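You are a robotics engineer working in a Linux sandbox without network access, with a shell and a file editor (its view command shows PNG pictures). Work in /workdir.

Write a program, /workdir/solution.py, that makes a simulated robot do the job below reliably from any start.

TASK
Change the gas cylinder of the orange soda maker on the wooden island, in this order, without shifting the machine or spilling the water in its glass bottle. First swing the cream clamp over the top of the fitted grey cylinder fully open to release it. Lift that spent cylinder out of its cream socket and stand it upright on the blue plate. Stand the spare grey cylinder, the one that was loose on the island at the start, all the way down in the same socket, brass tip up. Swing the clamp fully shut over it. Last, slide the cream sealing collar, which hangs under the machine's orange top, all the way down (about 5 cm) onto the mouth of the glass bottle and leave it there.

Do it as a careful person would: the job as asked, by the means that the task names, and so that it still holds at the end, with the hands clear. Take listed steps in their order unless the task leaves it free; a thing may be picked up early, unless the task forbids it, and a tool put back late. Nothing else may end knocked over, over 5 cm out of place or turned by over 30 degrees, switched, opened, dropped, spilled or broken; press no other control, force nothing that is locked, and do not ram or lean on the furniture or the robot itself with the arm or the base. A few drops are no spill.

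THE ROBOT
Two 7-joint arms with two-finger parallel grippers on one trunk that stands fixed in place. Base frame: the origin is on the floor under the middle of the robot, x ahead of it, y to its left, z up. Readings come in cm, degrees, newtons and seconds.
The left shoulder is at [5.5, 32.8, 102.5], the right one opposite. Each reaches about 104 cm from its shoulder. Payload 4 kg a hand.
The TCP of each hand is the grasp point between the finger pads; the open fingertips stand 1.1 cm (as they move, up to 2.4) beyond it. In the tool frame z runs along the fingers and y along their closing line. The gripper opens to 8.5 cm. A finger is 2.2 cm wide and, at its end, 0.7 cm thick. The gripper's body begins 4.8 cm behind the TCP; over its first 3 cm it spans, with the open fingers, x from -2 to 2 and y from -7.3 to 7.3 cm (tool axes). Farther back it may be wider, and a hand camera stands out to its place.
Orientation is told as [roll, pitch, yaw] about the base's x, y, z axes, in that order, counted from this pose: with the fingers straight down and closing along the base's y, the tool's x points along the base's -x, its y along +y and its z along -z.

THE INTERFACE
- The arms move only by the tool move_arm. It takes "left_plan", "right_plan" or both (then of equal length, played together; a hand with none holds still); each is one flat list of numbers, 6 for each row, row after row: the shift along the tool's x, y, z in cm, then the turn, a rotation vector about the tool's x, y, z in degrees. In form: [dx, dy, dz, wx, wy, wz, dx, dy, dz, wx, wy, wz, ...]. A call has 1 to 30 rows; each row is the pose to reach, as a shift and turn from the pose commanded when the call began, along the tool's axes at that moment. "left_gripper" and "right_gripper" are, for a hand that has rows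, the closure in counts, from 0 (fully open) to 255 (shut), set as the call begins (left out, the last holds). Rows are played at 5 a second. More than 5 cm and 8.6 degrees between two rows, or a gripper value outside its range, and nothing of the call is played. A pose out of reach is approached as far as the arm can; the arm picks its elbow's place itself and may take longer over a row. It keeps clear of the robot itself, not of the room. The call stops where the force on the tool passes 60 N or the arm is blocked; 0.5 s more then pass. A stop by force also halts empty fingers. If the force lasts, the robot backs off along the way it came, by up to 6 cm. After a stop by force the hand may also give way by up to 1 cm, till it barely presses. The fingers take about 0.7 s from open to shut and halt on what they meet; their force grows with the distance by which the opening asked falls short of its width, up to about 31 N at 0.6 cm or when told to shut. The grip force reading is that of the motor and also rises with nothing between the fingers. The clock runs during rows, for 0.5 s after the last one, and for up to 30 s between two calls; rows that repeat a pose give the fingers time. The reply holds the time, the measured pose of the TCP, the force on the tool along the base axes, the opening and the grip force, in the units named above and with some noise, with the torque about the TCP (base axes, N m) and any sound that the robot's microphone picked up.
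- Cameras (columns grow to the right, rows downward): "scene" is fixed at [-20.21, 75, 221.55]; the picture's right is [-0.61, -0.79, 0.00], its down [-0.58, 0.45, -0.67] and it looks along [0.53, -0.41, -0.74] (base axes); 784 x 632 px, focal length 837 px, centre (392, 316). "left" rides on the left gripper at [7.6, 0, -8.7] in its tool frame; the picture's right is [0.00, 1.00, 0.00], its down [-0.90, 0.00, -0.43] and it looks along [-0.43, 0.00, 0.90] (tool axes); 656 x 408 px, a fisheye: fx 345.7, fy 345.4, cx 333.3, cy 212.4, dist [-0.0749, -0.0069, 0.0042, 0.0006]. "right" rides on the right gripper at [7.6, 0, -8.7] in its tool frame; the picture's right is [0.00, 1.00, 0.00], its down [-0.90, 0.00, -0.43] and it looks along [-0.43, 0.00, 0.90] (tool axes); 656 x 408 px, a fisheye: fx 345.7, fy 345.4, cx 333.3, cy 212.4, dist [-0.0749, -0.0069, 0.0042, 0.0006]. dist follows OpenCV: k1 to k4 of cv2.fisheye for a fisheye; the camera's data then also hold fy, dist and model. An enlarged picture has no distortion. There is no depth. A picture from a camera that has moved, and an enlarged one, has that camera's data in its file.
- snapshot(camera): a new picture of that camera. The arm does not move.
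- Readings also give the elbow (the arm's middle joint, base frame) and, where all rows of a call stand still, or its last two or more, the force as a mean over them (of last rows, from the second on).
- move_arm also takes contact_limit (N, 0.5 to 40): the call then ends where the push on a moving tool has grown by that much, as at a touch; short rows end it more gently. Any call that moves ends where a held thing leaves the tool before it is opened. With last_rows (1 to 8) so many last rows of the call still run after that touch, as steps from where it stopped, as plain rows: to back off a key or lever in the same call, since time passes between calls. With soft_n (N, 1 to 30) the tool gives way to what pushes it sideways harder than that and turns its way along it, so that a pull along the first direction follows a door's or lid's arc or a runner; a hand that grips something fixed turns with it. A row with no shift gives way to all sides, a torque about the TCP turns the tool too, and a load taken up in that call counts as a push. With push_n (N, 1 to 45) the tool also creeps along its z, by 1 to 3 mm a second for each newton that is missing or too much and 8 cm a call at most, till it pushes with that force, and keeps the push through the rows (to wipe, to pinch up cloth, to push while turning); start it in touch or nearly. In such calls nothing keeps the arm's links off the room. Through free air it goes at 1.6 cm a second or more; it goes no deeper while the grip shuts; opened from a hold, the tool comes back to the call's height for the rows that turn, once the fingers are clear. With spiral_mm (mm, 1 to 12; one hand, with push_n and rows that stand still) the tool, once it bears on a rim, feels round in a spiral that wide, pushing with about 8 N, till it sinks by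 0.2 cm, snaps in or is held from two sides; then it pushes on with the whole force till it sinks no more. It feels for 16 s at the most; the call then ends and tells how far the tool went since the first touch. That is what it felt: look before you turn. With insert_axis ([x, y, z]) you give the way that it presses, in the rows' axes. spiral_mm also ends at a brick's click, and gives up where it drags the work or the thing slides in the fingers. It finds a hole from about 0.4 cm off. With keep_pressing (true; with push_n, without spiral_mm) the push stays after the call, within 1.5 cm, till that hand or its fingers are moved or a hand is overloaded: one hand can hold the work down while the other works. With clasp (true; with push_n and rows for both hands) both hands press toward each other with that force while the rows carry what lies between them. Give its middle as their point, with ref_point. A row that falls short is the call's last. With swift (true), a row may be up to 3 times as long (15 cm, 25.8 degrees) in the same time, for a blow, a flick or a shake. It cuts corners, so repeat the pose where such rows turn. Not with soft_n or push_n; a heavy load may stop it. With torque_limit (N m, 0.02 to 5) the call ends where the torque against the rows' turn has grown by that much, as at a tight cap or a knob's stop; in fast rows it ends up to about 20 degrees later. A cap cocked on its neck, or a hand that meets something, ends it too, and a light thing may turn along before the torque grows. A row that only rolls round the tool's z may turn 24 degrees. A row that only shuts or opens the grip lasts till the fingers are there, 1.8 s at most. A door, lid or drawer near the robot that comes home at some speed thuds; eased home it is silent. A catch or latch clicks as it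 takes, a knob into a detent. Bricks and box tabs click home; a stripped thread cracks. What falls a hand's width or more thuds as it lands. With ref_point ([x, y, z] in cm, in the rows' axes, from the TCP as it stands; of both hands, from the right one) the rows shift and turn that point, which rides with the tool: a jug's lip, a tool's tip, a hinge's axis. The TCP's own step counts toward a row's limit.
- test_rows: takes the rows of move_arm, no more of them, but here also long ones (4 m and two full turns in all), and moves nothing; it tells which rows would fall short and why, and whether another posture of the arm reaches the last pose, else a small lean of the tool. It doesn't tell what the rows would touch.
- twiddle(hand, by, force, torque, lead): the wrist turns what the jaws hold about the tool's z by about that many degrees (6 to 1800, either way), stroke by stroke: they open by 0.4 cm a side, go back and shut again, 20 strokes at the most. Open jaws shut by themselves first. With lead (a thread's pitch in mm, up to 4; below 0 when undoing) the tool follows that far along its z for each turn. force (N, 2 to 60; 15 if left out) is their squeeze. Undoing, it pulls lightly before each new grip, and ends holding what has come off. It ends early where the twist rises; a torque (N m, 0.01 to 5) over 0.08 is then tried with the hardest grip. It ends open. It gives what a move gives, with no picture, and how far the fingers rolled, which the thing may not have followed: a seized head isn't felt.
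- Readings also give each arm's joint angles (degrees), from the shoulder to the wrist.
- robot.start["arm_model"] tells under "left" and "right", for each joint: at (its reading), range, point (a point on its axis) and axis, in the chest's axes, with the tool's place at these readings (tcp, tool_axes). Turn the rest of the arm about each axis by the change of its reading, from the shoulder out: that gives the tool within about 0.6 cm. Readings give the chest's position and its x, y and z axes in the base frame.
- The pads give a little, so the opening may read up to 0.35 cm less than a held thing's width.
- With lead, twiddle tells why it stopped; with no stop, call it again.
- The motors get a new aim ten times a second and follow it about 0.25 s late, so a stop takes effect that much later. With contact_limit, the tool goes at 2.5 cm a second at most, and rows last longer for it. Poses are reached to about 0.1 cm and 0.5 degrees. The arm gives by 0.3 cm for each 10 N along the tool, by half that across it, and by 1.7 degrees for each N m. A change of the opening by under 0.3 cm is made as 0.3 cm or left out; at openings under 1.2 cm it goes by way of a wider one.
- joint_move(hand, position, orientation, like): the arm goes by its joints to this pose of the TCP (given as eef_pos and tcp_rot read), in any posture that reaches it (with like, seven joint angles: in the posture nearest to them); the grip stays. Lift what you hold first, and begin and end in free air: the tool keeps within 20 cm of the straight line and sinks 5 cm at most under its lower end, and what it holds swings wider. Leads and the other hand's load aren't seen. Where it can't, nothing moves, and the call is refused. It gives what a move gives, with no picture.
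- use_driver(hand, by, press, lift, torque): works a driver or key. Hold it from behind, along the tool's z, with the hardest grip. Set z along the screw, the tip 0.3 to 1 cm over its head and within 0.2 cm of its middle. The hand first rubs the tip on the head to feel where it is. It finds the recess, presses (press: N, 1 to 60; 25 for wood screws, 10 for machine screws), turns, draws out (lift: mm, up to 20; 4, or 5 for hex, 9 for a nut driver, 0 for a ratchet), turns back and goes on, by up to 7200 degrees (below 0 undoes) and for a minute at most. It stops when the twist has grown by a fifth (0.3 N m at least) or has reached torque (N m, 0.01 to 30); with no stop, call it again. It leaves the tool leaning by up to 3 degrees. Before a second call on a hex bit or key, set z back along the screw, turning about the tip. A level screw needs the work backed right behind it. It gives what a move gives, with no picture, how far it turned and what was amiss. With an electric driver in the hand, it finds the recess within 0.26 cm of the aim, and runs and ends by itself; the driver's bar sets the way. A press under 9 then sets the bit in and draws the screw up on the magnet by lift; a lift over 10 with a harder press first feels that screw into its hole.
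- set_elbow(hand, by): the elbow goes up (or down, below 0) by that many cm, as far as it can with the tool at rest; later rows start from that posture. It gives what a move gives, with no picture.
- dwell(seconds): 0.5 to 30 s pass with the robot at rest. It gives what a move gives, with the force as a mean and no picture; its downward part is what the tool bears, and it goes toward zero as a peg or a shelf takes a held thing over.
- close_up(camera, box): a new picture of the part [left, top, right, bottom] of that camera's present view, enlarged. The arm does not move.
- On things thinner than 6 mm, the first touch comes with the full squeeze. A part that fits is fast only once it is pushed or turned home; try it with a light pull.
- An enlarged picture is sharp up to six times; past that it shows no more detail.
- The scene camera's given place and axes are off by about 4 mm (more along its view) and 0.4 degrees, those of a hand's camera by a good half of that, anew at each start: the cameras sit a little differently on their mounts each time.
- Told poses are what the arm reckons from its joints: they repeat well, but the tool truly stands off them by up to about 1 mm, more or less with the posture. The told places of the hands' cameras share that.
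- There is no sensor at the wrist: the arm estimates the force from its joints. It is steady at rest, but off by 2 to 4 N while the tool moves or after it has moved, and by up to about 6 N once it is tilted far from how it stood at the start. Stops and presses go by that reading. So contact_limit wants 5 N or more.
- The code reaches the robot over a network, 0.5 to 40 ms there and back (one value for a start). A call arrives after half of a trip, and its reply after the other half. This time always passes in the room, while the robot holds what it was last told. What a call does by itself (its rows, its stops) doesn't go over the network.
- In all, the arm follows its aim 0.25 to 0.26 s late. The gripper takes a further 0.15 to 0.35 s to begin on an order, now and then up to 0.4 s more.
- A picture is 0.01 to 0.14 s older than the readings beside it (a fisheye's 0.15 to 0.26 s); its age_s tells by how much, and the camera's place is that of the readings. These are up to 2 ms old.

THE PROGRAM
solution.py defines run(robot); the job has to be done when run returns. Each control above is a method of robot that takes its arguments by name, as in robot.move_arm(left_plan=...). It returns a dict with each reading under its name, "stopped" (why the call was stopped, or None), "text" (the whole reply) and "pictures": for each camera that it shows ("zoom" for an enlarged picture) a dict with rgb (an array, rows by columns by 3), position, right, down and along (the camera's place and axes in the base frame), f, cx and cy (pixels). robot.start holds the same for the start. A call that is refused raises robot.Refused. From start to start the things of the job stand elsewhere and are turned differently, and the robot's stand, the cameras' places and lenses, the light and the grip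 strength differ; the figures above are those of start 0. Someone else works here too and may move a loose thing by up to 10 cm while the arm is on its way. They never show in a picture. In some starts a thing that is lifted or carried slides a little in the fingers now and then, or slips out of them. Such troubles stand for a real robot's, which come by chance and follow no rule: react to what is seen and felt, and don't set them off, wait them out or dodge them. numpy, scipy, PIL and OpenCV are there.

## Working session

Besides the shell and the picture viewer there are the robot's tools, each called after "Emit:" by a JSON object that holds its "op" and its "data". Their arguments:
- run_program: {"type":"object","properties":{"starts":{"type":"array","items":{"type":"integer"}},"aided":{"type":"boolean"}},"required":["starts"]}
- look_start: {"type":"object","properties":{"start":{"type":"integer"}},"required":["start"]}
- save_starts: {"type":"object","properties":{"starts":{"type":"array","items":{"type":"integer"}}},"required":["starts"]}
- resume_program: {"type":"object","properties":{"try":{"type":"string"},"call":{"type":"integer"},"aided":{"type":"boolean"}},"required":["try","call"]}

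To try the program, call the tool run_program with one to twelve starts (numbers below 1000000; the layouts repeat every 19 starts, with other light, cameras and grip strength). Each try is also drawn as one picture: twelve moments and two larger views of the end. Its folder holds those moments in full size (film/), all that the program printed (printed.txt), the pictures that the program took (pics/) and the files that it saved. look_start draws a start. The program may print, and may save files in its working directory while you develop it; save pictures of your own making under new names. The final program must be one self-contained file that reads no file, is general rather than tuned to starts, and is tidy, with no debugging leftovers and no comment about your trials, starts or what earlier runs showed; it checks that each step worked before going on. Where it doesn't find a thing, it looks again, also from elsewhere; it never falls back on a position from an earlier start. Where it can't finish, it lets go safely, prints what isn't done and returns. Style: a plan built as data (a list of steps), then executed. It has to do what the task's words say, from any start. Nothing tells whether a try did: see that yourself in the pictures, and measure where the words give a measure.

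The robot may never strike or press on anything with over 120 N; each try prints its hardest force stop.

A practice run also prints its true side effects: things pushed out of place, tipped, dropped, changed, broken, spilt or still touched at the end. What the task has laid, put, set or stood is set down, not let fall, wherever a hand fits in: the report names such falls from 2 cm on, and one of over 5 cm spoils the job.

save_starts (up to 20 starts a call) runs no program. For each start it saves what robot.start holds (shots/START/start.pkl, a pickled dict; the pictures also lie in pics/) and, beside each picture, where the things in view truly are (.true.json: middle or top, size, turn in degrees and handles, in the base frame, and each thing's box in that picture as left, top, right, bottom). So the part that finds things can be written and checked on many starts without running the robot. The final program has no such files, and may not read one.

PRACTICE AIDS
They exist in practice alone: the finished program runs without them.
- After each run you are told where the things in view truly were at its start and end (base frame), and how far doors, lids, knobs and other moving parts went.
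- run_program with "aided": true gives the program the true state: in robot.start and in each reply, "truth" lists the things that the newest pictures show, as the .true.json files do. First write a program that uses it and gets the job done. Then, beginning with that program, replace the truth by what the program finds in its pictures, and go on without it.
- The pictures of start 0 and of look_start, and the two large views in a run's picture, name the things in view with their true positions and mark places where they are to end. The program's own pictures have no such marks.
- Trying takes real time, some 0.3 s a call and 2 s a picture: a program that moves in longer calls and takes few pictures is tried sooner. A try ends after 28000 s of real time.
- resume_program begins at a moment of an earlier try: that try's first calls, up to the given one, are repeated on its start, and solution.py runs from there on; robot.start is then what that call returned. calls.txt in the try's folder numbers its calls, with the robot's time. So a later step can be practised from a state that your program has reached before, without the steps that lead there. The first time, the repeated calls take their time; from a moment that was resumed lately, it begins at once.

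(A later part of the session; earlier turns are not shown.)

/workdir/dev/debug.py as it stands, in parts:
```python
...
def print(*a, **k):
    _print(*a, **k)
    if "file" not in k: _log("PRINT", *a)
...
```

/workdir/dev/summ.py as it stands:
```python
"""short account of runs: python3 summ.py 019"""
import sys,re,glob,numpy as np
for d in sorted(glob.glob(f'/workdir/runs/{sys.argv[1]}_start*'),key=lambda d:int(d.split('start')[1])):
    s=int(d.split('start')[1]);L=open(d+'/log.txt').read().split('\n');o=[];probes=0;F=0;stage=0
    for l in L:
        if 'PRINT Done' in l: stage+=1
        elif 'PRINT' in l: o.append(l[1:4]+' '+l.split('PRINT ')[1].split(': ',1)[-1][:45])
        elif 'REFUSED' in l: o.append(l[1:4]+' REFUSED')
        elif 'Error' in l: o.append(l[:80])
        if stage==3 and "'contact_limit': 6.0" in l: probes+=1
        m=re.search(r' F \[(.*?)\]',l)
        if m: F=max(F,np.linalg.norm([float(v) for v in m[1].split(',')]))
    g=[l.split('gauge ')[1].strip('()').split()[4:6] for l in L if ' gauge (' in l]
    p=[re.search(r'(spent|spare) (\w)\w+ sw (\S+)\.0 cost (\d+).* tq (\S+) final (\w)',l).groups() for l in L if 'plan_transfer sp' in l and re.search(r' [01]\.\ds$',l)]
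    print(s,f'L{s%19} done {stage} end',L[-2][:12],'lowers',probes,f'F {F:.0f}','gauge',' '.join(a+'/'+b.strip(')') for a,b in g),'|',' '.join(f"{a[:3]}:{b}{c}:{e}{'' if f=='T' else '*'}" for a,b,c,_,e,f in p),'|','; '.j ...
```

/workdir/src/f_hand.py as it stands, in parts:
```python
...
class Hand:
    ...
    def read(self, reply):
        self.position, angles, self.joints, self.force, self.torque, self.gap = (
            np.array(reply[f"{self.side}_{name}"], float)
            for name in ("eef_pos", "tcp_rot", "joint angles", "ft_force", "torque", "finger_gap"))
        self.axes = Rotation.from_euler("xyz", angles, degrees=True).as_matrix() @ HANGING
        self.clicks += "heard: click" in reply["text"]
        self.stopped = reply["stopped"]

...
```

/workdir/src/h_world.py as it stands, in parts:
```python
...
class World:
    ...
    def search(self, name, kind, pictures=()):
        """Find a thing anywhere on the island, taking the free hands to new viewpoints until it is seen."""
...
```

Emit:
{"op": "run_program", "data": {"starts": [117,118,126,124,127,128,129,130,132,133,139,142], "aided": true}}

```text
start 117: the program ran to its end; ended at 548 s after 472 calls; force stops 0; side effects: none; picture: runs/023_start117/film.png
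truly, at the start (base frame, cm): soda maker cylinder clamp middle [71.7, 33.2, 123.7], turned to -0.0 degrees (shut 0.0, open 100.0); soda gas cylinder middle [71.7, 33.5, 107.8], turned 0.0 degrees; side plate middle [38.4, 49.4, 92.1], turned -160.0 degrees; soda gas cylinder middle [65.7, 13.9, 106.0], turned -160.0 degrees; soda maker cylinder bay top [71.7, 33.5, 92.8], turned -180.0 degrees; soda maker sealing head middle [71.7, 46.6, 117.4], slid to 0.06 (shut 0.0, open 5.3); soda maker middle [71.7, 40.4, 107.7], turned -180.0 degrees; soda maker gas button middle [71.7, 44.7, 124.8], slid to -0.0 (shut 0.0, open 0.3); soda carafe middle [71.7, 45.7, 101.9], turned -135.0 degrees
truly, at the end (base frame, cm): soda maker cylinder clamp middle [71.7, 33.2, 123.7], turned to -0.0 degrees (shut 0.0, open 100.0); soda gas cylinder middle [38.9, 48.9, 106.5], turned 6.0 degrees; side plate middle [38.4, 49.4, 92.1], turned -160.0 degrees; soda gas cylinder middle [71.6, 33.4, 107.8], turned -154.0 degrees; soda maker cylinder bay top [71.7, 33.5, 92.8], turned 180.0 degrees; soda maker sealing head middle [71.7, 46.6, 112.1], slid to 5.3 (shut 0.0, open 5.3); soda maker gas button middle [71.7, 44.7, 124.8], slid to -0.0 (shut 0.0, open 0.3); soda maker middle [71.7, 40.4, 107.7], turned 180.0 degrees
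truly, parts that move: soda maker cylinder clamp turns from 0 (shut) to 100 (open) degrees: -0 at the start, -0 to 100 on the way, -0 at the end; soda maker sealing head slides from 0 (shut) to 53 (open) mm: 0.6 at the start, 0.4 to 53 on the way, 53 at the end; soda maker gas button slides from 0 (shut) to 3 (open) mm: -0 at the start, -0 to -0 on the way, -0 at the end
Done: find the soda maker, the plate and the spare cylinder.
Done: swing the clamp open.
Trying again to stand the spent cylinder on the plate: the spare cylinder slipped or touched something.
Done: stand the spent cylinder on the plate.
Trying again to stand the spare cylinder in the socket: the spare cylinder slipped or touched something.
Done: stand the spare cylinder in the socket.
Done: swing the clamp shut.
Done: slide the collar down onto the bottle.
Done: take the hands clear.
calls 472 t 547.8

start 118: the program ran to its end; ended at 436 s after 357 calls; force stops 0; side effects: none; picture: runs/023_start118/film.png
truly, at the start (base frame, cm): soda maker cylinder clamp middle [54.1, -23.8, 123.7], turned to -0.0 degrees (shut 0.0, open 100.0); soda gas cylinder middle [54.3, -23.6, 107.8], turned -45.0 degrees; side plate middle [58.6, 17.4, 92.1], turned -159.0 degrees; soda gas cylinder middle [46.3, -40.7, 106.0], turned -67.0 degrees; soda maker cylinder bay top [54.3, -23.6, 92.8], turned 135.0 degrees; soda maker sealing head middle [63.6, -14.3, 117.4], slid to 0.06 (shut 0.0, open 5.3); soda maker middle [59.2, -18.7, 107.7], turned 135.0 degrees; soda maker gas button middle [62.2, -15.7, 124.8], slid to -0.0 (shut 0.0, open 0.3); soda carafe middle [62.9, -15.0, 101.9], turned 180.0 degrees
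truly, at the end (base frame, cm): soda maker cylinder clamp middle [54.1, -23.8, 123.7], turned to -0.0 degrees (shut 0.0, open 100.0); soda gas cylinder middle [58.5, 16.9, 106.5], turned -18.0 degrees; side plate middle [58.6, 17.4, 92.1], turned -159.0 degrees; soda gas cylinder middle [54.3, -23.6, 107.8], turned -67.0 degrees; soda maker cylinder bay top [54.3, -23.6, 92.8], turned 135.0 degrees; soda maker sealing head middle [63.6, -14.3, 112.1], slid to 5.3 (shut 0.0, open 5.3); soda maker gas button middle [62.2, -15.7, 124.8], slid to -0.0 (shut 0.0, open 0.3); soda maker middle [59.2, -18.7, 107.7], turned 135.0 degrees
truly, parts that move: soda maker cylinder clamp turns from 0 (shut) to 100 (open) degrees: -0 at the start, -0 to 100 on the way, -0 at the end; soda maker sealing head slides from 0 (shut) to 53 (open) mm: 0.6 at the start, 0.4 to 53 on the way, 53 at the end; soda maker gas button slides from 0 (shut) to 3 (open) mm: -0 at the start, -0 to -0 on the way, -0 at the end
Done: find the soda maker, the plate and the spare cylinder.
Done: swing the clamp open.
Done: stand the spent cylinder on the plate.
Done: stand the spare cylinder in the socket.
Done: swing the clamp shut.
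Done: slide the collar down onto the bottle.
Done: take the hands clear.
calls 357 t 436.1

start 126: the program ran to its end; ended at 386 s after 321 calls; force stops 0; side effects: none; picture: runs/023_start126/film.png
truly, at the start (base frame, cm): soda maker cylinder clamp middle [67.5, 12.5, 123.7], turned to -0.0 degrees (shut 0.0, open 100.0); soda gas cylinder middle [67.5, 12.8, 107.8], turned 0.0 degrees; side plate middle [42.2, 52.0, 92.1], turned 14.0 degrees; soda gas cylinder middle [74.1, -6.4, 106.0], turned 37.0 degrees; soda maker cylinder bay top [67.5, 12.8, 92.8], turned -180.0 degrees; soda maker sealing head middle [67.5, 26.0, 117.4], slid to 0.06 (shut 0.0, open 5.3); soda maker middle [67.5, 19.8, 107.7], turned -180.0 degrees; soda carafe middle [67.5, 25.0, 101.9], turned -135.0 degrees; soda maker gas button middle [67.5, 24.0, 124.8], slid to -0.0 (shut 0.0, open 0.3)
truly, at the end (base frame, cm): soda maker cylinder clamp middle [67.5, 12.5, 123.7], turned to -0.0 degrees (shut 0.0, open 100.0); soda gas cylinder middle [42.6, 51.3, 106.5], turned 22.0 degrees; side plate middle [42.2, 52.0, 92.1], turned 14.0 degrees; soda gas cylinder middle [67.5, 12.9, 107.8], turned 43.0 degrees; soda maker cylinder bay top [67.5, 12.8, 92.8], turned -180.0 degrees; soda maker sealing head middle [67.5, 26.0, 112.1], slid to 5.3 (shut 0.0, open 5.3); soda maker gas button middle [67.5, 24.0, 124.8], slid to -0.0 (shut 0.0, open 0.3); soda maker middle [67.5, 19.8, 107.7], turned -180.0 degrees
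truly, parts that move: soda maker cylinder clamp turns from 0 (shut) to 100 (open) degrees: -0 at the start, -0 to 100 on the way, -0 at the end; soda maker sealing head slides from 0 (shut) to 53 (open) mm: 0.6 at the start, 0.4 to 53 on the way, 53 at the end; soda maker gas button slides from 0 (shut) to 3 (open) mm: -0 at the start, -0 to -0 on the way, -0 at the end
Done: find the soda maker, the plate and the spare cylinder.
Done: swing the clamp open.
Done: stand the spent cylinder on the plate.
Done: stand the spare cylinder in the socket.
Done: swing the clamp shut.
Done: slide the collar down onto the bottle.
Done: take the hands clear.
calls 321 t 385.9

start 124: the program ran to its end; ended at 390 s after 312 calls; force stops 0; side effects: none; picture: runs/023_start124/film.png
truly, at the start (base frame, cm): soda maker cylinder clamp middle [75.5, 15.2, 123.7], turned to -0.0 degrees (shut 0.0, open 100.0); soda gas cylinder middle [75.5, 15.5, 107.8], turned 0.0 degrees; side plate middle [34.9, 33.2, 92.1], turned 118.0 degrees; soda gas cylinder middle [74.1, -10.0, 106.0], turned 67.0 degrees; soda maker cylinder bay top [75.5, 15.5, 92.8], turned -180.0 degrees; soda maker sealing head middle [75.5, 28.7, 117.4], slid to 0.06 (shut 0.0, open 5.3); soda maker middle [75.5, 22.5, 107.7], turned -180.0 degrees; soda maker gas button middle [75.5, 26.7, 124.8], slid to -0.0 (shut 0.0, open 0.3); soda carafe middle [75.5, 27.7, 101.9], turned -135.0 degrees
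truly, at the end (base frame, cm): soda maker cylinder clamp middle [75.5, 15.2, 123.7], turned to -0.0 degrees (shut 0.0, open 100.0); soda gas cylinder middle [34.8, 33.6, 106.5], turned 0.0 degrees; side plate middle [34.9, 33.2, 92.1], turned 118.0 degrees; soda gas cylinder middle [75.5, 15.5, 107.8], turned 67.0 degrees; soda maker cylinder bay top [75.5, 15.5, 92.8], turned 180.0 degrees; soda maker sealing head middle [75.5, 28.7, 112.1], slid to 5.3 (shut 0.0, open 5.3); soda maker gas button middle [75.5, 26.7, 124.8], slid to -0.0 (shut 0.0, open 0.3)
truly, parts that move: soda maker cylinder clamp turns from 0 (shut) to 100 (open) degrees: -0 at the start, -0 to 100 on the way, -0 at the end; soda maker sealing head slides from 0 (shut) to 53 (open) mm: 0.6 at the start, 0.4 to 53 on the way, 53 at the end; soda maker gas button slides from 0 (shut) to 3 (open) mm: -0 at the start, -0 to -0 on the way, -0 at the end
Done: find the soda maker, the plate and the spare cylinder.
Done: swing the clamp open.
Done: stand the spent cylinder on the plate.
Done: stand the spare cylinder in the socket.
Done: swing the clamp shut.
Done: slide the collar down onto the bottle.
Done: take the hands clear.
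calls 312 t 390.4

start 127: the program ran to its end; ended at 432 s after 362 calls; force stops 0; side effects: none; picture: runs/023_start127/film.png
truly, at the start (base frame, cm): soda maker cylinder clamp middle [86.1, 25.8, 123.7], turned to -0.0 degrees (shut 0.0, open 100.0); soda gas cylinder middle [86.1, 26.1, 107.8], turned 0.0 degrees; side plate middle [67.5, 59.6, 92.1], turned 136.0 degrees; soda gas cylinder middle [79.0, 6.3, 106.0], turned -95.0 degrees; soda maker sealing head middle [86.1, 39.3, 117.4], slid to 0.06 (shut 0.0, open 5.3)
truly, at the end (base frame, cm): soda maker cylinder clamp middle [86.1, 25.8, 123.7], turned to -0.0 degrees (shut 0.0, open 100.0); soda gas cylinder middle [67.8, 59.6, 106.5], turned -4.0 degrees; side plate middle [67.5, 59.6, 92.1], turned 136.0 degrees; soda gas cylinder middle [86.2, 26.0, 107.8], turned -72.0 degrees; soda maker cylinder bay top [86.1, 26.1, 92.8], turned 180.0 degrees; soda maker sealing head middle [86.1, 39.3, 112.1], slid to 5.3 (shut 0.0, open 5.3)
truly, parts that move: soda maker cylinder clamp turns from 0 (shut) to 100 (open) degrees: -0 at the start, -0 to 100 on the way, -0 at the end; soda maker sealing head slides from 0 (shut) to 53 (open) mm: 0.6 at the start, 0.4 to 53 on the way, 53 at the end; soda maker gas button slides from 0 (shut) to 3 (open) mm: -0 at the start, -0 to -0 on the way, -0 at the end
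Done: find the soda maker, the plate and the spare cylinder.
Done: swing the clamp open.
Done: stand the spent cylinder on the plate.
Done: stand the spare cylinder in the socket.
Done: swing the clamp shut.
Done: slide the collar down onto the bottle.
Done: take the hands clear.
calls 362 t 432.4

start 128: the program ran to its end; ended at 380 s after 349 calls; force stops 0; side effects: none; picture: runs/023_start128/film.png
truly, at the start (base frame, cm): soda maker cylinder clamp middle [63.1, 36.4, 123.7], turned to -0.0 degrees (shut 0.0, open 100.0); soda gas cylinder middle [63.1, 36.7, 107.8], turned 0.0 degrees; side plate middle [22.1, 53.2, 92.1], turned -65.0 degrees; soda gas cylinder middle [68.5, 23.3, 106.0], turned 127.0 degrees; soda maker cylinder bay top [63.1, 36.7, 92.8], turned -180.0 degrees; soda maker sealing head middle [63.1, 49.9, 117.4], slid to 0.06 (shut 0.0, open 5.3); soda maker middle [63.1, 43.7, 107.7], turned -180.0 degrees; soda maker gas button middle [63.1, 47.9, 124.8], slid to -0.0 (shut 0.0, open 0.3); soda carafe middle [63.1, 48.9, 101.9], turned -135.0 degrees
truly, at the end (base frame, cm): soda maker cylinder clamp middle [63.1, 36.4, 123.7], turned to -0.0 degrees (shut 0.0, open 100.0); soda gas cylinder middle [22.5, 52.7, 106.5], turned 65.0 degrees; side plate middle [22.1, 53.2, 92.1], turned -65.0 degrees; soda gas cylinder middle [63.1, 36.7, 107.8], turned 145.0 degrees; soda maker cylinder bay top [63.1, 36.7, 92.8], turned 180.0 degrees; soda maker sealing head middle [63.1, 49.9, 112.1], slid to 5.3 (shut 0.0, open 5.3); soda maker gas button middle [63.1, 47.9, 124.8], slid to -0.0 (shut 0.0, open 0.3); soda maker middle [63.1, 43.7, 107.7], turned 180.0 degrees
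truly, parts that move: soda maker cylinder clamp turns from 0 (shut) to 100 (open) degrees: -0 at the start, -0 to 100 on the way, -0 at the end; soda maker sealing head slides from 0 (shut) to 53 (open) mm: 0.6 at the start, 0.4 to 53 on the way, 53 at the end; soda maker gas button slides from 0 (shut) to 3 (open) mm: -0 at the start, -0 to -0 on the way, -0 at the end
Done: find the soda maker, the plate and the spare cylinder.
Done: swing the clamp open.
Done: stand the spent cylinder on the plate.
Done: stand the spare cylinder in the socket.
Done: swing the clamp shut.
Done: slide the collar down onto the bottle.
Done: take the hands clear.
calls 349 t 380.4

start 129: the program ran to its end; ended at 376 s after 308 calls; force stops 0; side effects: none; picture: runs/023_start129/film.png
truly, at the start (base frame, cm): soda maker cylinder clamp middle [83.9, 35.1, 123.7], turned to -0.0 degrees (shut 0.0, open 100.0); soda gas cylinder middle [83.9, 35.4, 107.8], turned 0.0 degrees; side plate middle [47.4, 77.4, 92.1], turned -92.0 degrees; soda gas cylinder middle [83.0, 10.2, 106.0], turned 36.0 degrees; soda maker cylinder bay top [83.9, 35.4, 92.8], turned -180.0 degrees; soda maker sealing head middle [83.9, 48.5, 117.4], slid to 0.06 (shut 0.0, open 5.3)
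truly, at the end (base frame, cm): soda maker cylinder clamp middle [83.9, 35.1, 123.7], turned to -0.0 degrees (shut 0.0, open 100.0); soda gas cylinder middle [47.6, 77.7, 106.5], turned 17.0 degrees; side plate middle [47.4, 77.4, 92.1], turned -92.0 degrees; soda gas cylinder middle [83.9, 35.4, 107.8], turned 59.0 degrees; soda maker cylinder bay top [83.9, 35.4, 92.8], turned -180.0 degrees; soda maker sealing head middle [83.9, 48.5, 112.1], slid to 5.3 (shut 0.0, open 5.3); soda maker gas button middle [83.9, 46.6, 124.8], slid to -0.0 (shut 0.0, open 0.3)
truly, parts that move: soda maker cylinder clamp turns from 0 (shut) to 100 (open) degrees: -0 at the start, -0 to 100 on the way, -0 at the end; soda maker sealing head slides from 0 (shut) to 53 (open) mm: 0.6 at the start, 0.4 to 53 on the way, 53 at the end; soda maker gas button slides from 0 (shut) to 3 (open) mm: -0 at the start, -0 to -0 on the way, -0 at the end
Done: find the soda maker, the plate and the spare cylinder.
Done: swing the clamp open.
Done: stand the spent cylinder on the plate.
Done: stand the spare cylinder in the socket.
Done: swing the clamp shut.
Done: slide the collar down onto the bottle.
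Done: take the hands clear.
calls 308 t 375.6

start 130: the program ran to its end; ended at 416 s after 331 calls; force stops 0; side effects: none; picture: runs/023_start130/film.png
truly, at the start (base frame, cm): soda maker cylinder clamp middle [65.3, 10.3, 123.7], turned to -0.0 degrees (shut 0.0, open 100.0); soda gas cylinder middle [65.3, 10.6, 107.8], turned 0.0 degrees; side plate middle [35.9, 42.3, 92.1], turned 4.0 degrees; soda gas cylinder middle [80.0, -9.6, 106.0], turned 13.0 degrees; soda maker cylinder bay top [65.3, 10.6, 92.8], turned -180.0 degrees; soda maker sealing head middle [65.3, 23.8, 117.4], slid to 0.06 (shut 0.0, open 5.3); soda maker middle [65.3, 17.6, 107.7], turned -180.0 degrees; soda carafe middle [65.3, 22.8, 101.9], turned -135.0 degrees; soda maker gas button middle [65.3, 21.8, 124.8], slid to -0.0 (shut 0.0, open 0.3)
truly, at the end (base frame, cm): soda maker cylinder clamp middle [65.3, 10.3, 123.7], turned to -0.0 degrees (shut 0.0, open 100.0); soda gas cylinder middle [35.7, 42.5, 106.5], turned -24.0 degrees; side plate middle [35.9, 42.3, 92.1], turned 4.0 degrees; soda gas cylinder middle [65.3, 10.7, 107.8], turned 32.0 degrees; soda maker cylinder bay top [65.3, 10.6, 92.8], turned 180.0 degrees; soda maker sealing head middle [65.3, 23.8, 112.1], slid to 5.3 (shut 0.0, open 5.3); soda maker gas button middle [65.3, 21.8, 124.8], slid to -0.0 (shut 0.0, open 0.3); soda maker middle [65.3, 17.6, 107.7], turned 180.0 degrees
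truly, parts that move: soda maker cylinder clamp turns from 0 (shut) to 100 (open) degrees: -0 at the start, -0 to 100 on the way, -0 at the end; soda maker sealing head slides from 0 (shut) to 53 (open) mm: 0.6 at the start, 0.4 to 53 on the way, 53 at the end; soda maker gas button slides from 0 (shut) to 3 (open) mm: -0 at the start, -0 to -0 on the way, -0 at the end
Done: find the soda maker, the plate and the spare cylinder.
Done: swing the clamp open.
Done: stand the spent cylinder on the plate.
Done: stand the spare cylinder in the socket.
Done: swing the clamp shut.
Done: slide the collar down onto the bottle.
Done: take the hands clear.
calls 331 t 415.9

start 132: the program ran to its end; ended at 410 s after 364 calls; force stops 0; side effects: none; picture: runs/023_start132/film.png
truly, at the start (base frame, cm): soda maker cylinder clamp middle [70.5, 27.3, 123.7], turned to -0.0 degrees (shut 0.0, open 100.0); soda gas cylinder middle [70.5, 27.6, 107.8], turned 0.0 degrees; side plate middle [33.5, 50.8, 92.1], turned -67.0 degrees; soda gas cylinder middle [73.9, -3.6, 106.0], turned 114.0 degrees; soda maker cylinder bay top [70.5, 27.6, 92.8], turned -180.0 degrees; soda maker sealing head middle [70.5, 40.8, 117.4], slid to 0.06 (shut 0.0, open 5.3); soda maker middle [70.5, 34.6, 107.7], turned -180.0 degrees; soda maker gas button middle [70.5, 38.8, 124.8], slid to -0.0 (shut 0.0, open 0.3); soda carafe middle [70.5, 39.8, 101.9], turned -135.0 degrees
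truly, at the end (base frame, cm): soda maker cylinder clamp middle [70.5, 27.3, 123.7], turned to -0.0 degrees (shut 0.0, open 100.0); soda gas cylinder middle [33.3, 52.0, 106.5], turned 23.0 degrees; side plate middle [33.5, 50.8, 92.1], turned -67.0 degrees; soda gas cylinder middle [70.6, 27.6, 107.8], turned 151.0 degrees; soda maker cylinder bay top [70.5, 27.6, 92.8], turned 180.0 degrees; soda maker sealing head middle [70.5, 40.8, 112.1], slid to 5.3 (shut 0.0, open 5.3); soda maker gas button middle [70.5, 38.8, 124.8], slid to -0.0 (shut 0.0, open 0.3); soda maker middle [70.5, 34.6, 107.7], turned 180.0 degrees
truly, parts that move: soda maker cylinder clamp turns from 0 (shut) to 100 (open) degrees: -0 at the start, -0 to 100 on the way, -0 at the end; soda maker sealing head slides from 0 (shut) to 53 (open) mm: 0.6 at the start, 0.4 to 53 on the way, 53 at the end; soda maker gas button slides from 0 (shut) to 3 (open) mm: -0 at the start, -0 to -0 on the way, -0 at the end
Done: find the soda maker, the plate and the spare cylinder.
Done: swing the clamp open.
Done: stand the spent cylinder on the plate.
Trying again to stand the spare cylinder in the socket: the spare cylinder slipped or touched something.
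Done: stand the spare cylinder in the socket.
Done: swing the clamp shut.
Done: slide the collar down onto the bottle.
Done: take the hands clear.
calls 364 t 409.5

start 133: the program ran to its end; ended at 368 s after 318 calls; force stops 0; side effects: none; picture: runs/023_start133/film.png
truly, at the start (base frame, cm): soda maker cylinder clamp middle [83.2, 28.3, 123.7], turned to -0.0 degrees (shut 0.0, open 100.0); soda gas cylinder middle [83.2, 28.6, 107.8], turned 0.0 degrees; side plate middle [40.4, 32.0, 92.1], turned 9.0 degrees; soda gas cylinder middle [75.7, 2.4, 106.0], turned -161.0 degrees; soda maker cylinder bay top [83.2, 28.6, 92.8], turned -180.0 degrees; soda maker sealing head middle [83.2, 41.8, 117.4], slid to 0.06 (shut 0.0, open 5.3)
truly, at the end (base frame, cm): soda maker cylinder clamp middle [83.2, 28.3, 123.7], turned to -0.0 degrees (shut 0.0, open 100.0); soda gas cylinder middle [40.6, 32.2, 106.5], turned 42.0 degrees; side plate middle [40.4, 32.0, 92.1], turned 9.0 degrees; soda gas cylinder middle [83.3, 28.5, 107.8], turned -143.0 degrees; soda maker cylinder bay top [83.2, 28.6, 92.8], turned 180.0 degrees; soda maker sealing head middle [83.2, 41.8, 112.1], slid to 5.3 (shut 0.0, open 5.3); soda maker gas button middle [83.2, 39.8, 124.8], slid to -0.0 (shut 0.0, open 0.3)
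truly, parts that move: soda maker cylinder clamp turns from 0 (shut) to 100 (open) degrees: -0 at the start, -0 to 100 on the way, -0 at the end; soda maker sealing head slides from 0 (shut) to 53 (open) mm: 0.6 at the start, 0.4 to 53 on the way, 53 at the end; soda maker gas button slides from 0 (shut) to 3 (open) mm: -0 at the start, -0 to -0 on the way, -0 at the end
Done: find the soda maker, the plate and the spare cylinder.
Done: swing the clamp open.
Done: stand the spent cylinder on the plate.
Done: stand the spare cylinder in the socket.
Done: swing the clamp shut.
Done: slide the collar down onto the bottle.
Done: take the hands clear.
calls 318 t 368.1

start 139: the program ran to its end; ended at 430 s after 372 calls; force stops 0; side effects: none; picture: runs/023_start139/film.png
truly, at the start (base frame, cm): soda maker cylinder clamp middle [52.0, -38.8, 123.7], turned to -0.0 degrees (shut 0.0, open 100.0); soda gas cylinder middle [52.2, -38.6, 107.8], turned -45.0 degrees; side plate middle [48.6, 2.1, 92.1], turned 166.0 degrees; soda gas cylinder middle [42.7, -66.2, 106.0], turned -162.0 degrees; soda maker cylinder bay top [52.2, -38.6, 92.8], turned 135.0 degrees; soda maker sealing head middle [61.5, -29.3, 117.4], slid to 0.06 (shut 0.0, open 5.3); soda maker middle [57.1, -33.7, 107.7], turned 135.0 degrees; soda maker gas button middle [60.1, -30.7, 124.8], slid to -0.0 (shut 0.0, open 0.3); soda carafe middle [60.8, -30.0, 101.9], turned 180.0 degrees
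truly, at the end (base frame, cm): soda maker cylinder clamp middle [52.0, -38.8, 123.7], turned to -0.0 degrees (shut 0.0, open 100.0); soda gas cylinder middle [48.4, 2.0, 106.5], turned -23.0 degrees; side plate middle [48.6, 2.1, 92.1], turned 166.0 degrees; soda gas cylinder middle [52.2, -38.7, 107.8], turned -162.0 degrees; soda maker sealing head middle [61.5, -29.3, 112.1], slid to 5.3 (shut 0.0, open 5.3); soda maker gas button middle [60.1, -30.7, 124.8], slid to -0.0 (shut 0.0, open 0.3); soda maker middle [57.1, -33.7, 107.7], turned 135.0 degrees
truly, parts that move: soda maker cylinder clamp turns from 0 (shut) to 100 (open) degrees: -0 at the start, -0 to 100 on the way, -0 at the end; soda maker sealing head slides from 0 (shut) to 53 (open) mm: 0.6 at the start, 0.4 to 53 on the way, 53 at the end; soda maker gas button slides from 0 (shut) to 3 (open) mm: -0 at the start, -0 to -0 on the way, -0 at the end
Done: find the soda maker, the plate and the spare cylinder.
Done: swing the clamp open.
Done: stand the spent cylinder on the plate.
Done: stand the spare cylinder in the socket.
Done: swing the clamp shut.
Done: slide the collar down onto the bottle.
Done: take the hands clear.
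calls 372 t 430.2

start 142: the program ran to its end; ended at 587 s after 447 calls; force stops 0; side effects: none; picture: runs/023_start142/film.png
truly, at the start (base frame, cm): soda maker cylinder clamp middle [69.2, -22.5, 123.7], turned to -0.0 degrees (shut 0.0, open 100.0); soda gas cylinder middle [69.4, -22.3, 107.8], turned -45.0 degrees; side plate middle [87.2, 17.4, 92.1], turned -23.0 degrees; soda gas cylinder middle [54.9, -27.3, 106.0], turned -136.0 degrees; soda maker cylinder bay top [69.4, -22.3, 92.8], turned 135.0 degrees; soda maker sealing head middle [78.7, -13.0, 117.4], slid to 0.06 (shut 0.0, open 5.3); soda maker middle [74.3, -17.4, 107.7], turned 135.0 degrees
truly, at the end (base frame, cm): soda maker cylinder clamp middle [69.2, -22.5, 123.7], turned to -0.0 degrees (shut 0.0, open 100.0); soda gas cylinder middle [87.0, 17.1, 106.5], turned -46.0 degrees; side plate middle [87.2, 17.4, 92.1], turned -23.0 degrees; soda gas cylinder middle [69.5, -22.3, 107.8], turned -136.0 degrees; soda maker cylinder bay top [69.4, -22.3, 92.8], turned 135.0 degrees; soda maker sealing head middle [78.7, -13.0, 112.1], slid to 5.3 (shut 0.0, open 5.3)
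truly, parts that move: soda maker cylinder clamp turns from 0 (shut) to 100 (open) degrees: -0 at the start, -0 to 100 on the way, -0 at the end; soda maker sealing head slides from 0 (shut) to 53 (open) mm: 0.6 at the start, 0.4 to 53 on the way, 53 at the end; soda maker gas button slides from 0 (shut) to 3 (open) mm: -0 at the start, -0 to -0 on the way, -0 at the end
Done: find the soda maker, the plate and the spare cylinder.
Done: swing the clamp open.
Done: stand the spent cylinder on the plate.
Done: stand the spare cylinder in the socket.
Done: swing the clamp shut.
Done: slide the collar down onto the bottle.
Done: take the hands clear.
calls 447 t 586.8
```

```bash
cd /workdir/dev; python3 summ.py 023; cat > ins.py <<'E'
"""insertion account: python3 ins.py 023 [start]"""
import sys,re,glob,numpy as np
np.set_printoptions(precision=2,suppress=True)
def v(s): return np.array([float(x) for x in re.split(r'[ ,]+',s.strip())])
for d in sorted(glob.glob(f'/workdir/runs/{sys.argv[1]}_start{sys.argv[2] if len(sys.argv)>2 else "*"}'),key=lambda d:int(d.split('start')[1])):
    s=int(d.split('start')[1]);L=[l for l in open(d+'/log.txt').read().split('\n') if 'move_arm' in l];o=[]
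    for i,l in enumerate(L):
        if "'contact_limit': 5.0" in l:
            F0=v(re.search(r' F \[(.*?)\]',L[i-1])[1]);seq=[]
            for m in L[i:i+13]:
                if 'gripper' in m: break
                F=v(re.search(r' F \[(.*?)\]',m)[1])-F0;p=v(re.search(r' \[(.*?)\] \[',m[12:])[1])
                seq.append(f"{p[2]-110:.1f}:{np.hypot(*F[:2]):.0f}/{F[2]:.0f}"+('s' if 'stopped' in m else ''))
            o.append(l[1:4]+' '+' '.join(seq))
    print(s,' || '.join(o))
E
python3 ins.py 023
```

```text
117 L3 done 7 end [472  547.8] lowers 1 F 20 gauge 101.74/0.00 0.11/0.00 0.11/5.17 | spa:l-30:23.9 spa:l-30:23.9 spe:l30:31.5 spa:l30:31.4 spa:l30:31.6 |  38 REFUSED; 104 the spare cylinder slipped or touched somethi; 277 the spare cylinder slipped or touched somethi
118 L4 done 7 end [357  436.1] lowers 1 F 20 gauge 100.87/0.00 0.35/0.00 0.35/5.20 | spe:l-30:33.2 spa:r30:14.3 | 
124 L10 done 7 end [312  390.4] lowers 1 F 16 gauge 100.63/0.00 -0.81/0.00 -0.81/5.16 | spe:r55:31.9 spa:r55:32.8 | 
126 L12 done 7 end [321  385.9] lowers 1 F 15 gauge 100.58/0.00 0.42/0.00 0.42/5.20 | spe:l30:29.8 spa:r55:29.9 | 
127 L13 done 7 end [362  432.4] lowers 1 F 21 gauge 100.54/0.00 -0.28/0.00 -0.28/5.22 | spe:l55:34.2 spa:l30:32.0 spe:l55:32.6 spe:l55:32.5 spa:l55:32.6 | 
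128 L14 done 7 end [349  380.4] lowers 1 F 18 gauge 100.44/0.00 -0.40/0.00 -0.40/5.18 | spe:l30:19.5 spa:l55:27.8 | 
129 L15 done 7 end [308  375.6] lowers 1 F 16 gauge 100.63/0.00 -0.10/0.00 -0.10/5.18 | spe:l55:32.0 spa:l55:31.1 | 
130 L16 done 7 end [331  415.9] lowers 1 F 21 gauge 99.77/0.00 -0.33/0.00 -0.33/5.20 | spe:r55:30.6 spa:r55:32.1 | 
132 L18 done 7 end [364  409.5] lowers 1 F 17 gauge 100.80/0.00 -0.48/0.00 -0.48/5.16 | spe:l30:31.0 spa:l55:31.2 spa:l55:31.5 |  38 REFUSED; 177 the spare cylinder slipped or touched somethi
133 L0 done 7 end [318  368.1] lowers 1 F 21 gauge 100.71/0.00 -0.17/0.00 -0.17/5.16 | spe:l55:31.2 spa:l55:31.9 | 
139 L6 done 7 end [372  430.2] lowers 1 F 13 gauge 100.98/0.00 -0.07/0.00 -0.07/5.16 | spe:r30:17.4 spa:r30:23.7 | 
142 L9 done 7 end [447  586.8] lowers 1 F 25 gauge 100.75/0.00 -0.03/0.00 -0.03/5.17 | spa:l-30:30.8 spe:l-30:32.5 spa:r30:22.8 | 
117 332 4.9:2/5s 4.8:1/-1 4.8:1/1 4.4:1/1 4.0:1/-1 1.9:1/5s 1.9:2/5 1.9:2/10
118 222 4.8:2/2s 4.7:0/-0 4.8:2/-0 4.8:3/-0 4.3:1/-0 4.0:0/0 1.8:1/2s 1.8:0/5 1.8:0/11
124 188 4.8:1/4s 4.6:1/-0 4.6:2/-0 4.6:3/-0 4.2:3/1 3.8:2/-0 1.8:1/5s 1.8:1/6 1.8:1/9
126 206 4.7:2/3s 4.6:2/-1 4.6:1/-0 4.3:2/0 3.9:1/-1 1.8:1/3s 1.7:1/2 1.7:1/6
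127 240 4.9:3/4s 4.7:3/0 4.7:1/1 4.2:4/-1 3.9:3/-0 1.8:3/5s 1.8:4/6 1.8:4/8
128 198 4.9:3/4s 4.8:3/2 4.9:4/1 4.4:1/2 4.0:2/2 1.9:1/4s 1.9:1/6 1.9:1/11
129 189 4.8:1/5s 4.6:4/2 4.7:3/0 4.3:3/0 3.9:1/0 1.8:1/6s 1.8:1/6
130 206 4.8:1/4s 4.7:1/-2 4.7:1/-2 4.7:0/-2 4.7:2/-1 4.4:0/1 3.9:2/1 1.9:0/5s 1.9:1/7
132 229 5.7:2/2s 5.6:1/-2 5.7:1/-1 5.7:2/-0 5.2:1/-1 4.9:1/-0 2.8:2/3s 2.8:4/4 2.8:3/8
133 176 4.8:1/4s 4.7:2/2 4.7:4/2 4.7:5/2 4.3:3/2 3.9:1/2 1.9:2/6s 1.9:2/8 1.9:2/11
139 224 4.8:1/3s 4.7:1/0 4.8:1/0 4.8:2/0 4.8:3/0 4.8:4/1 4.4:2/-0 4.0:2/0 1.8:1/2s 1.8:2/4 1.8:2/8
142 314 4.8:0/3s 4.7:1/-0 4.7:1/-1 4.7:1/-0 4.3:1/-1 3.9:2/-0 1.8:2/3s 1.8:3/6
```

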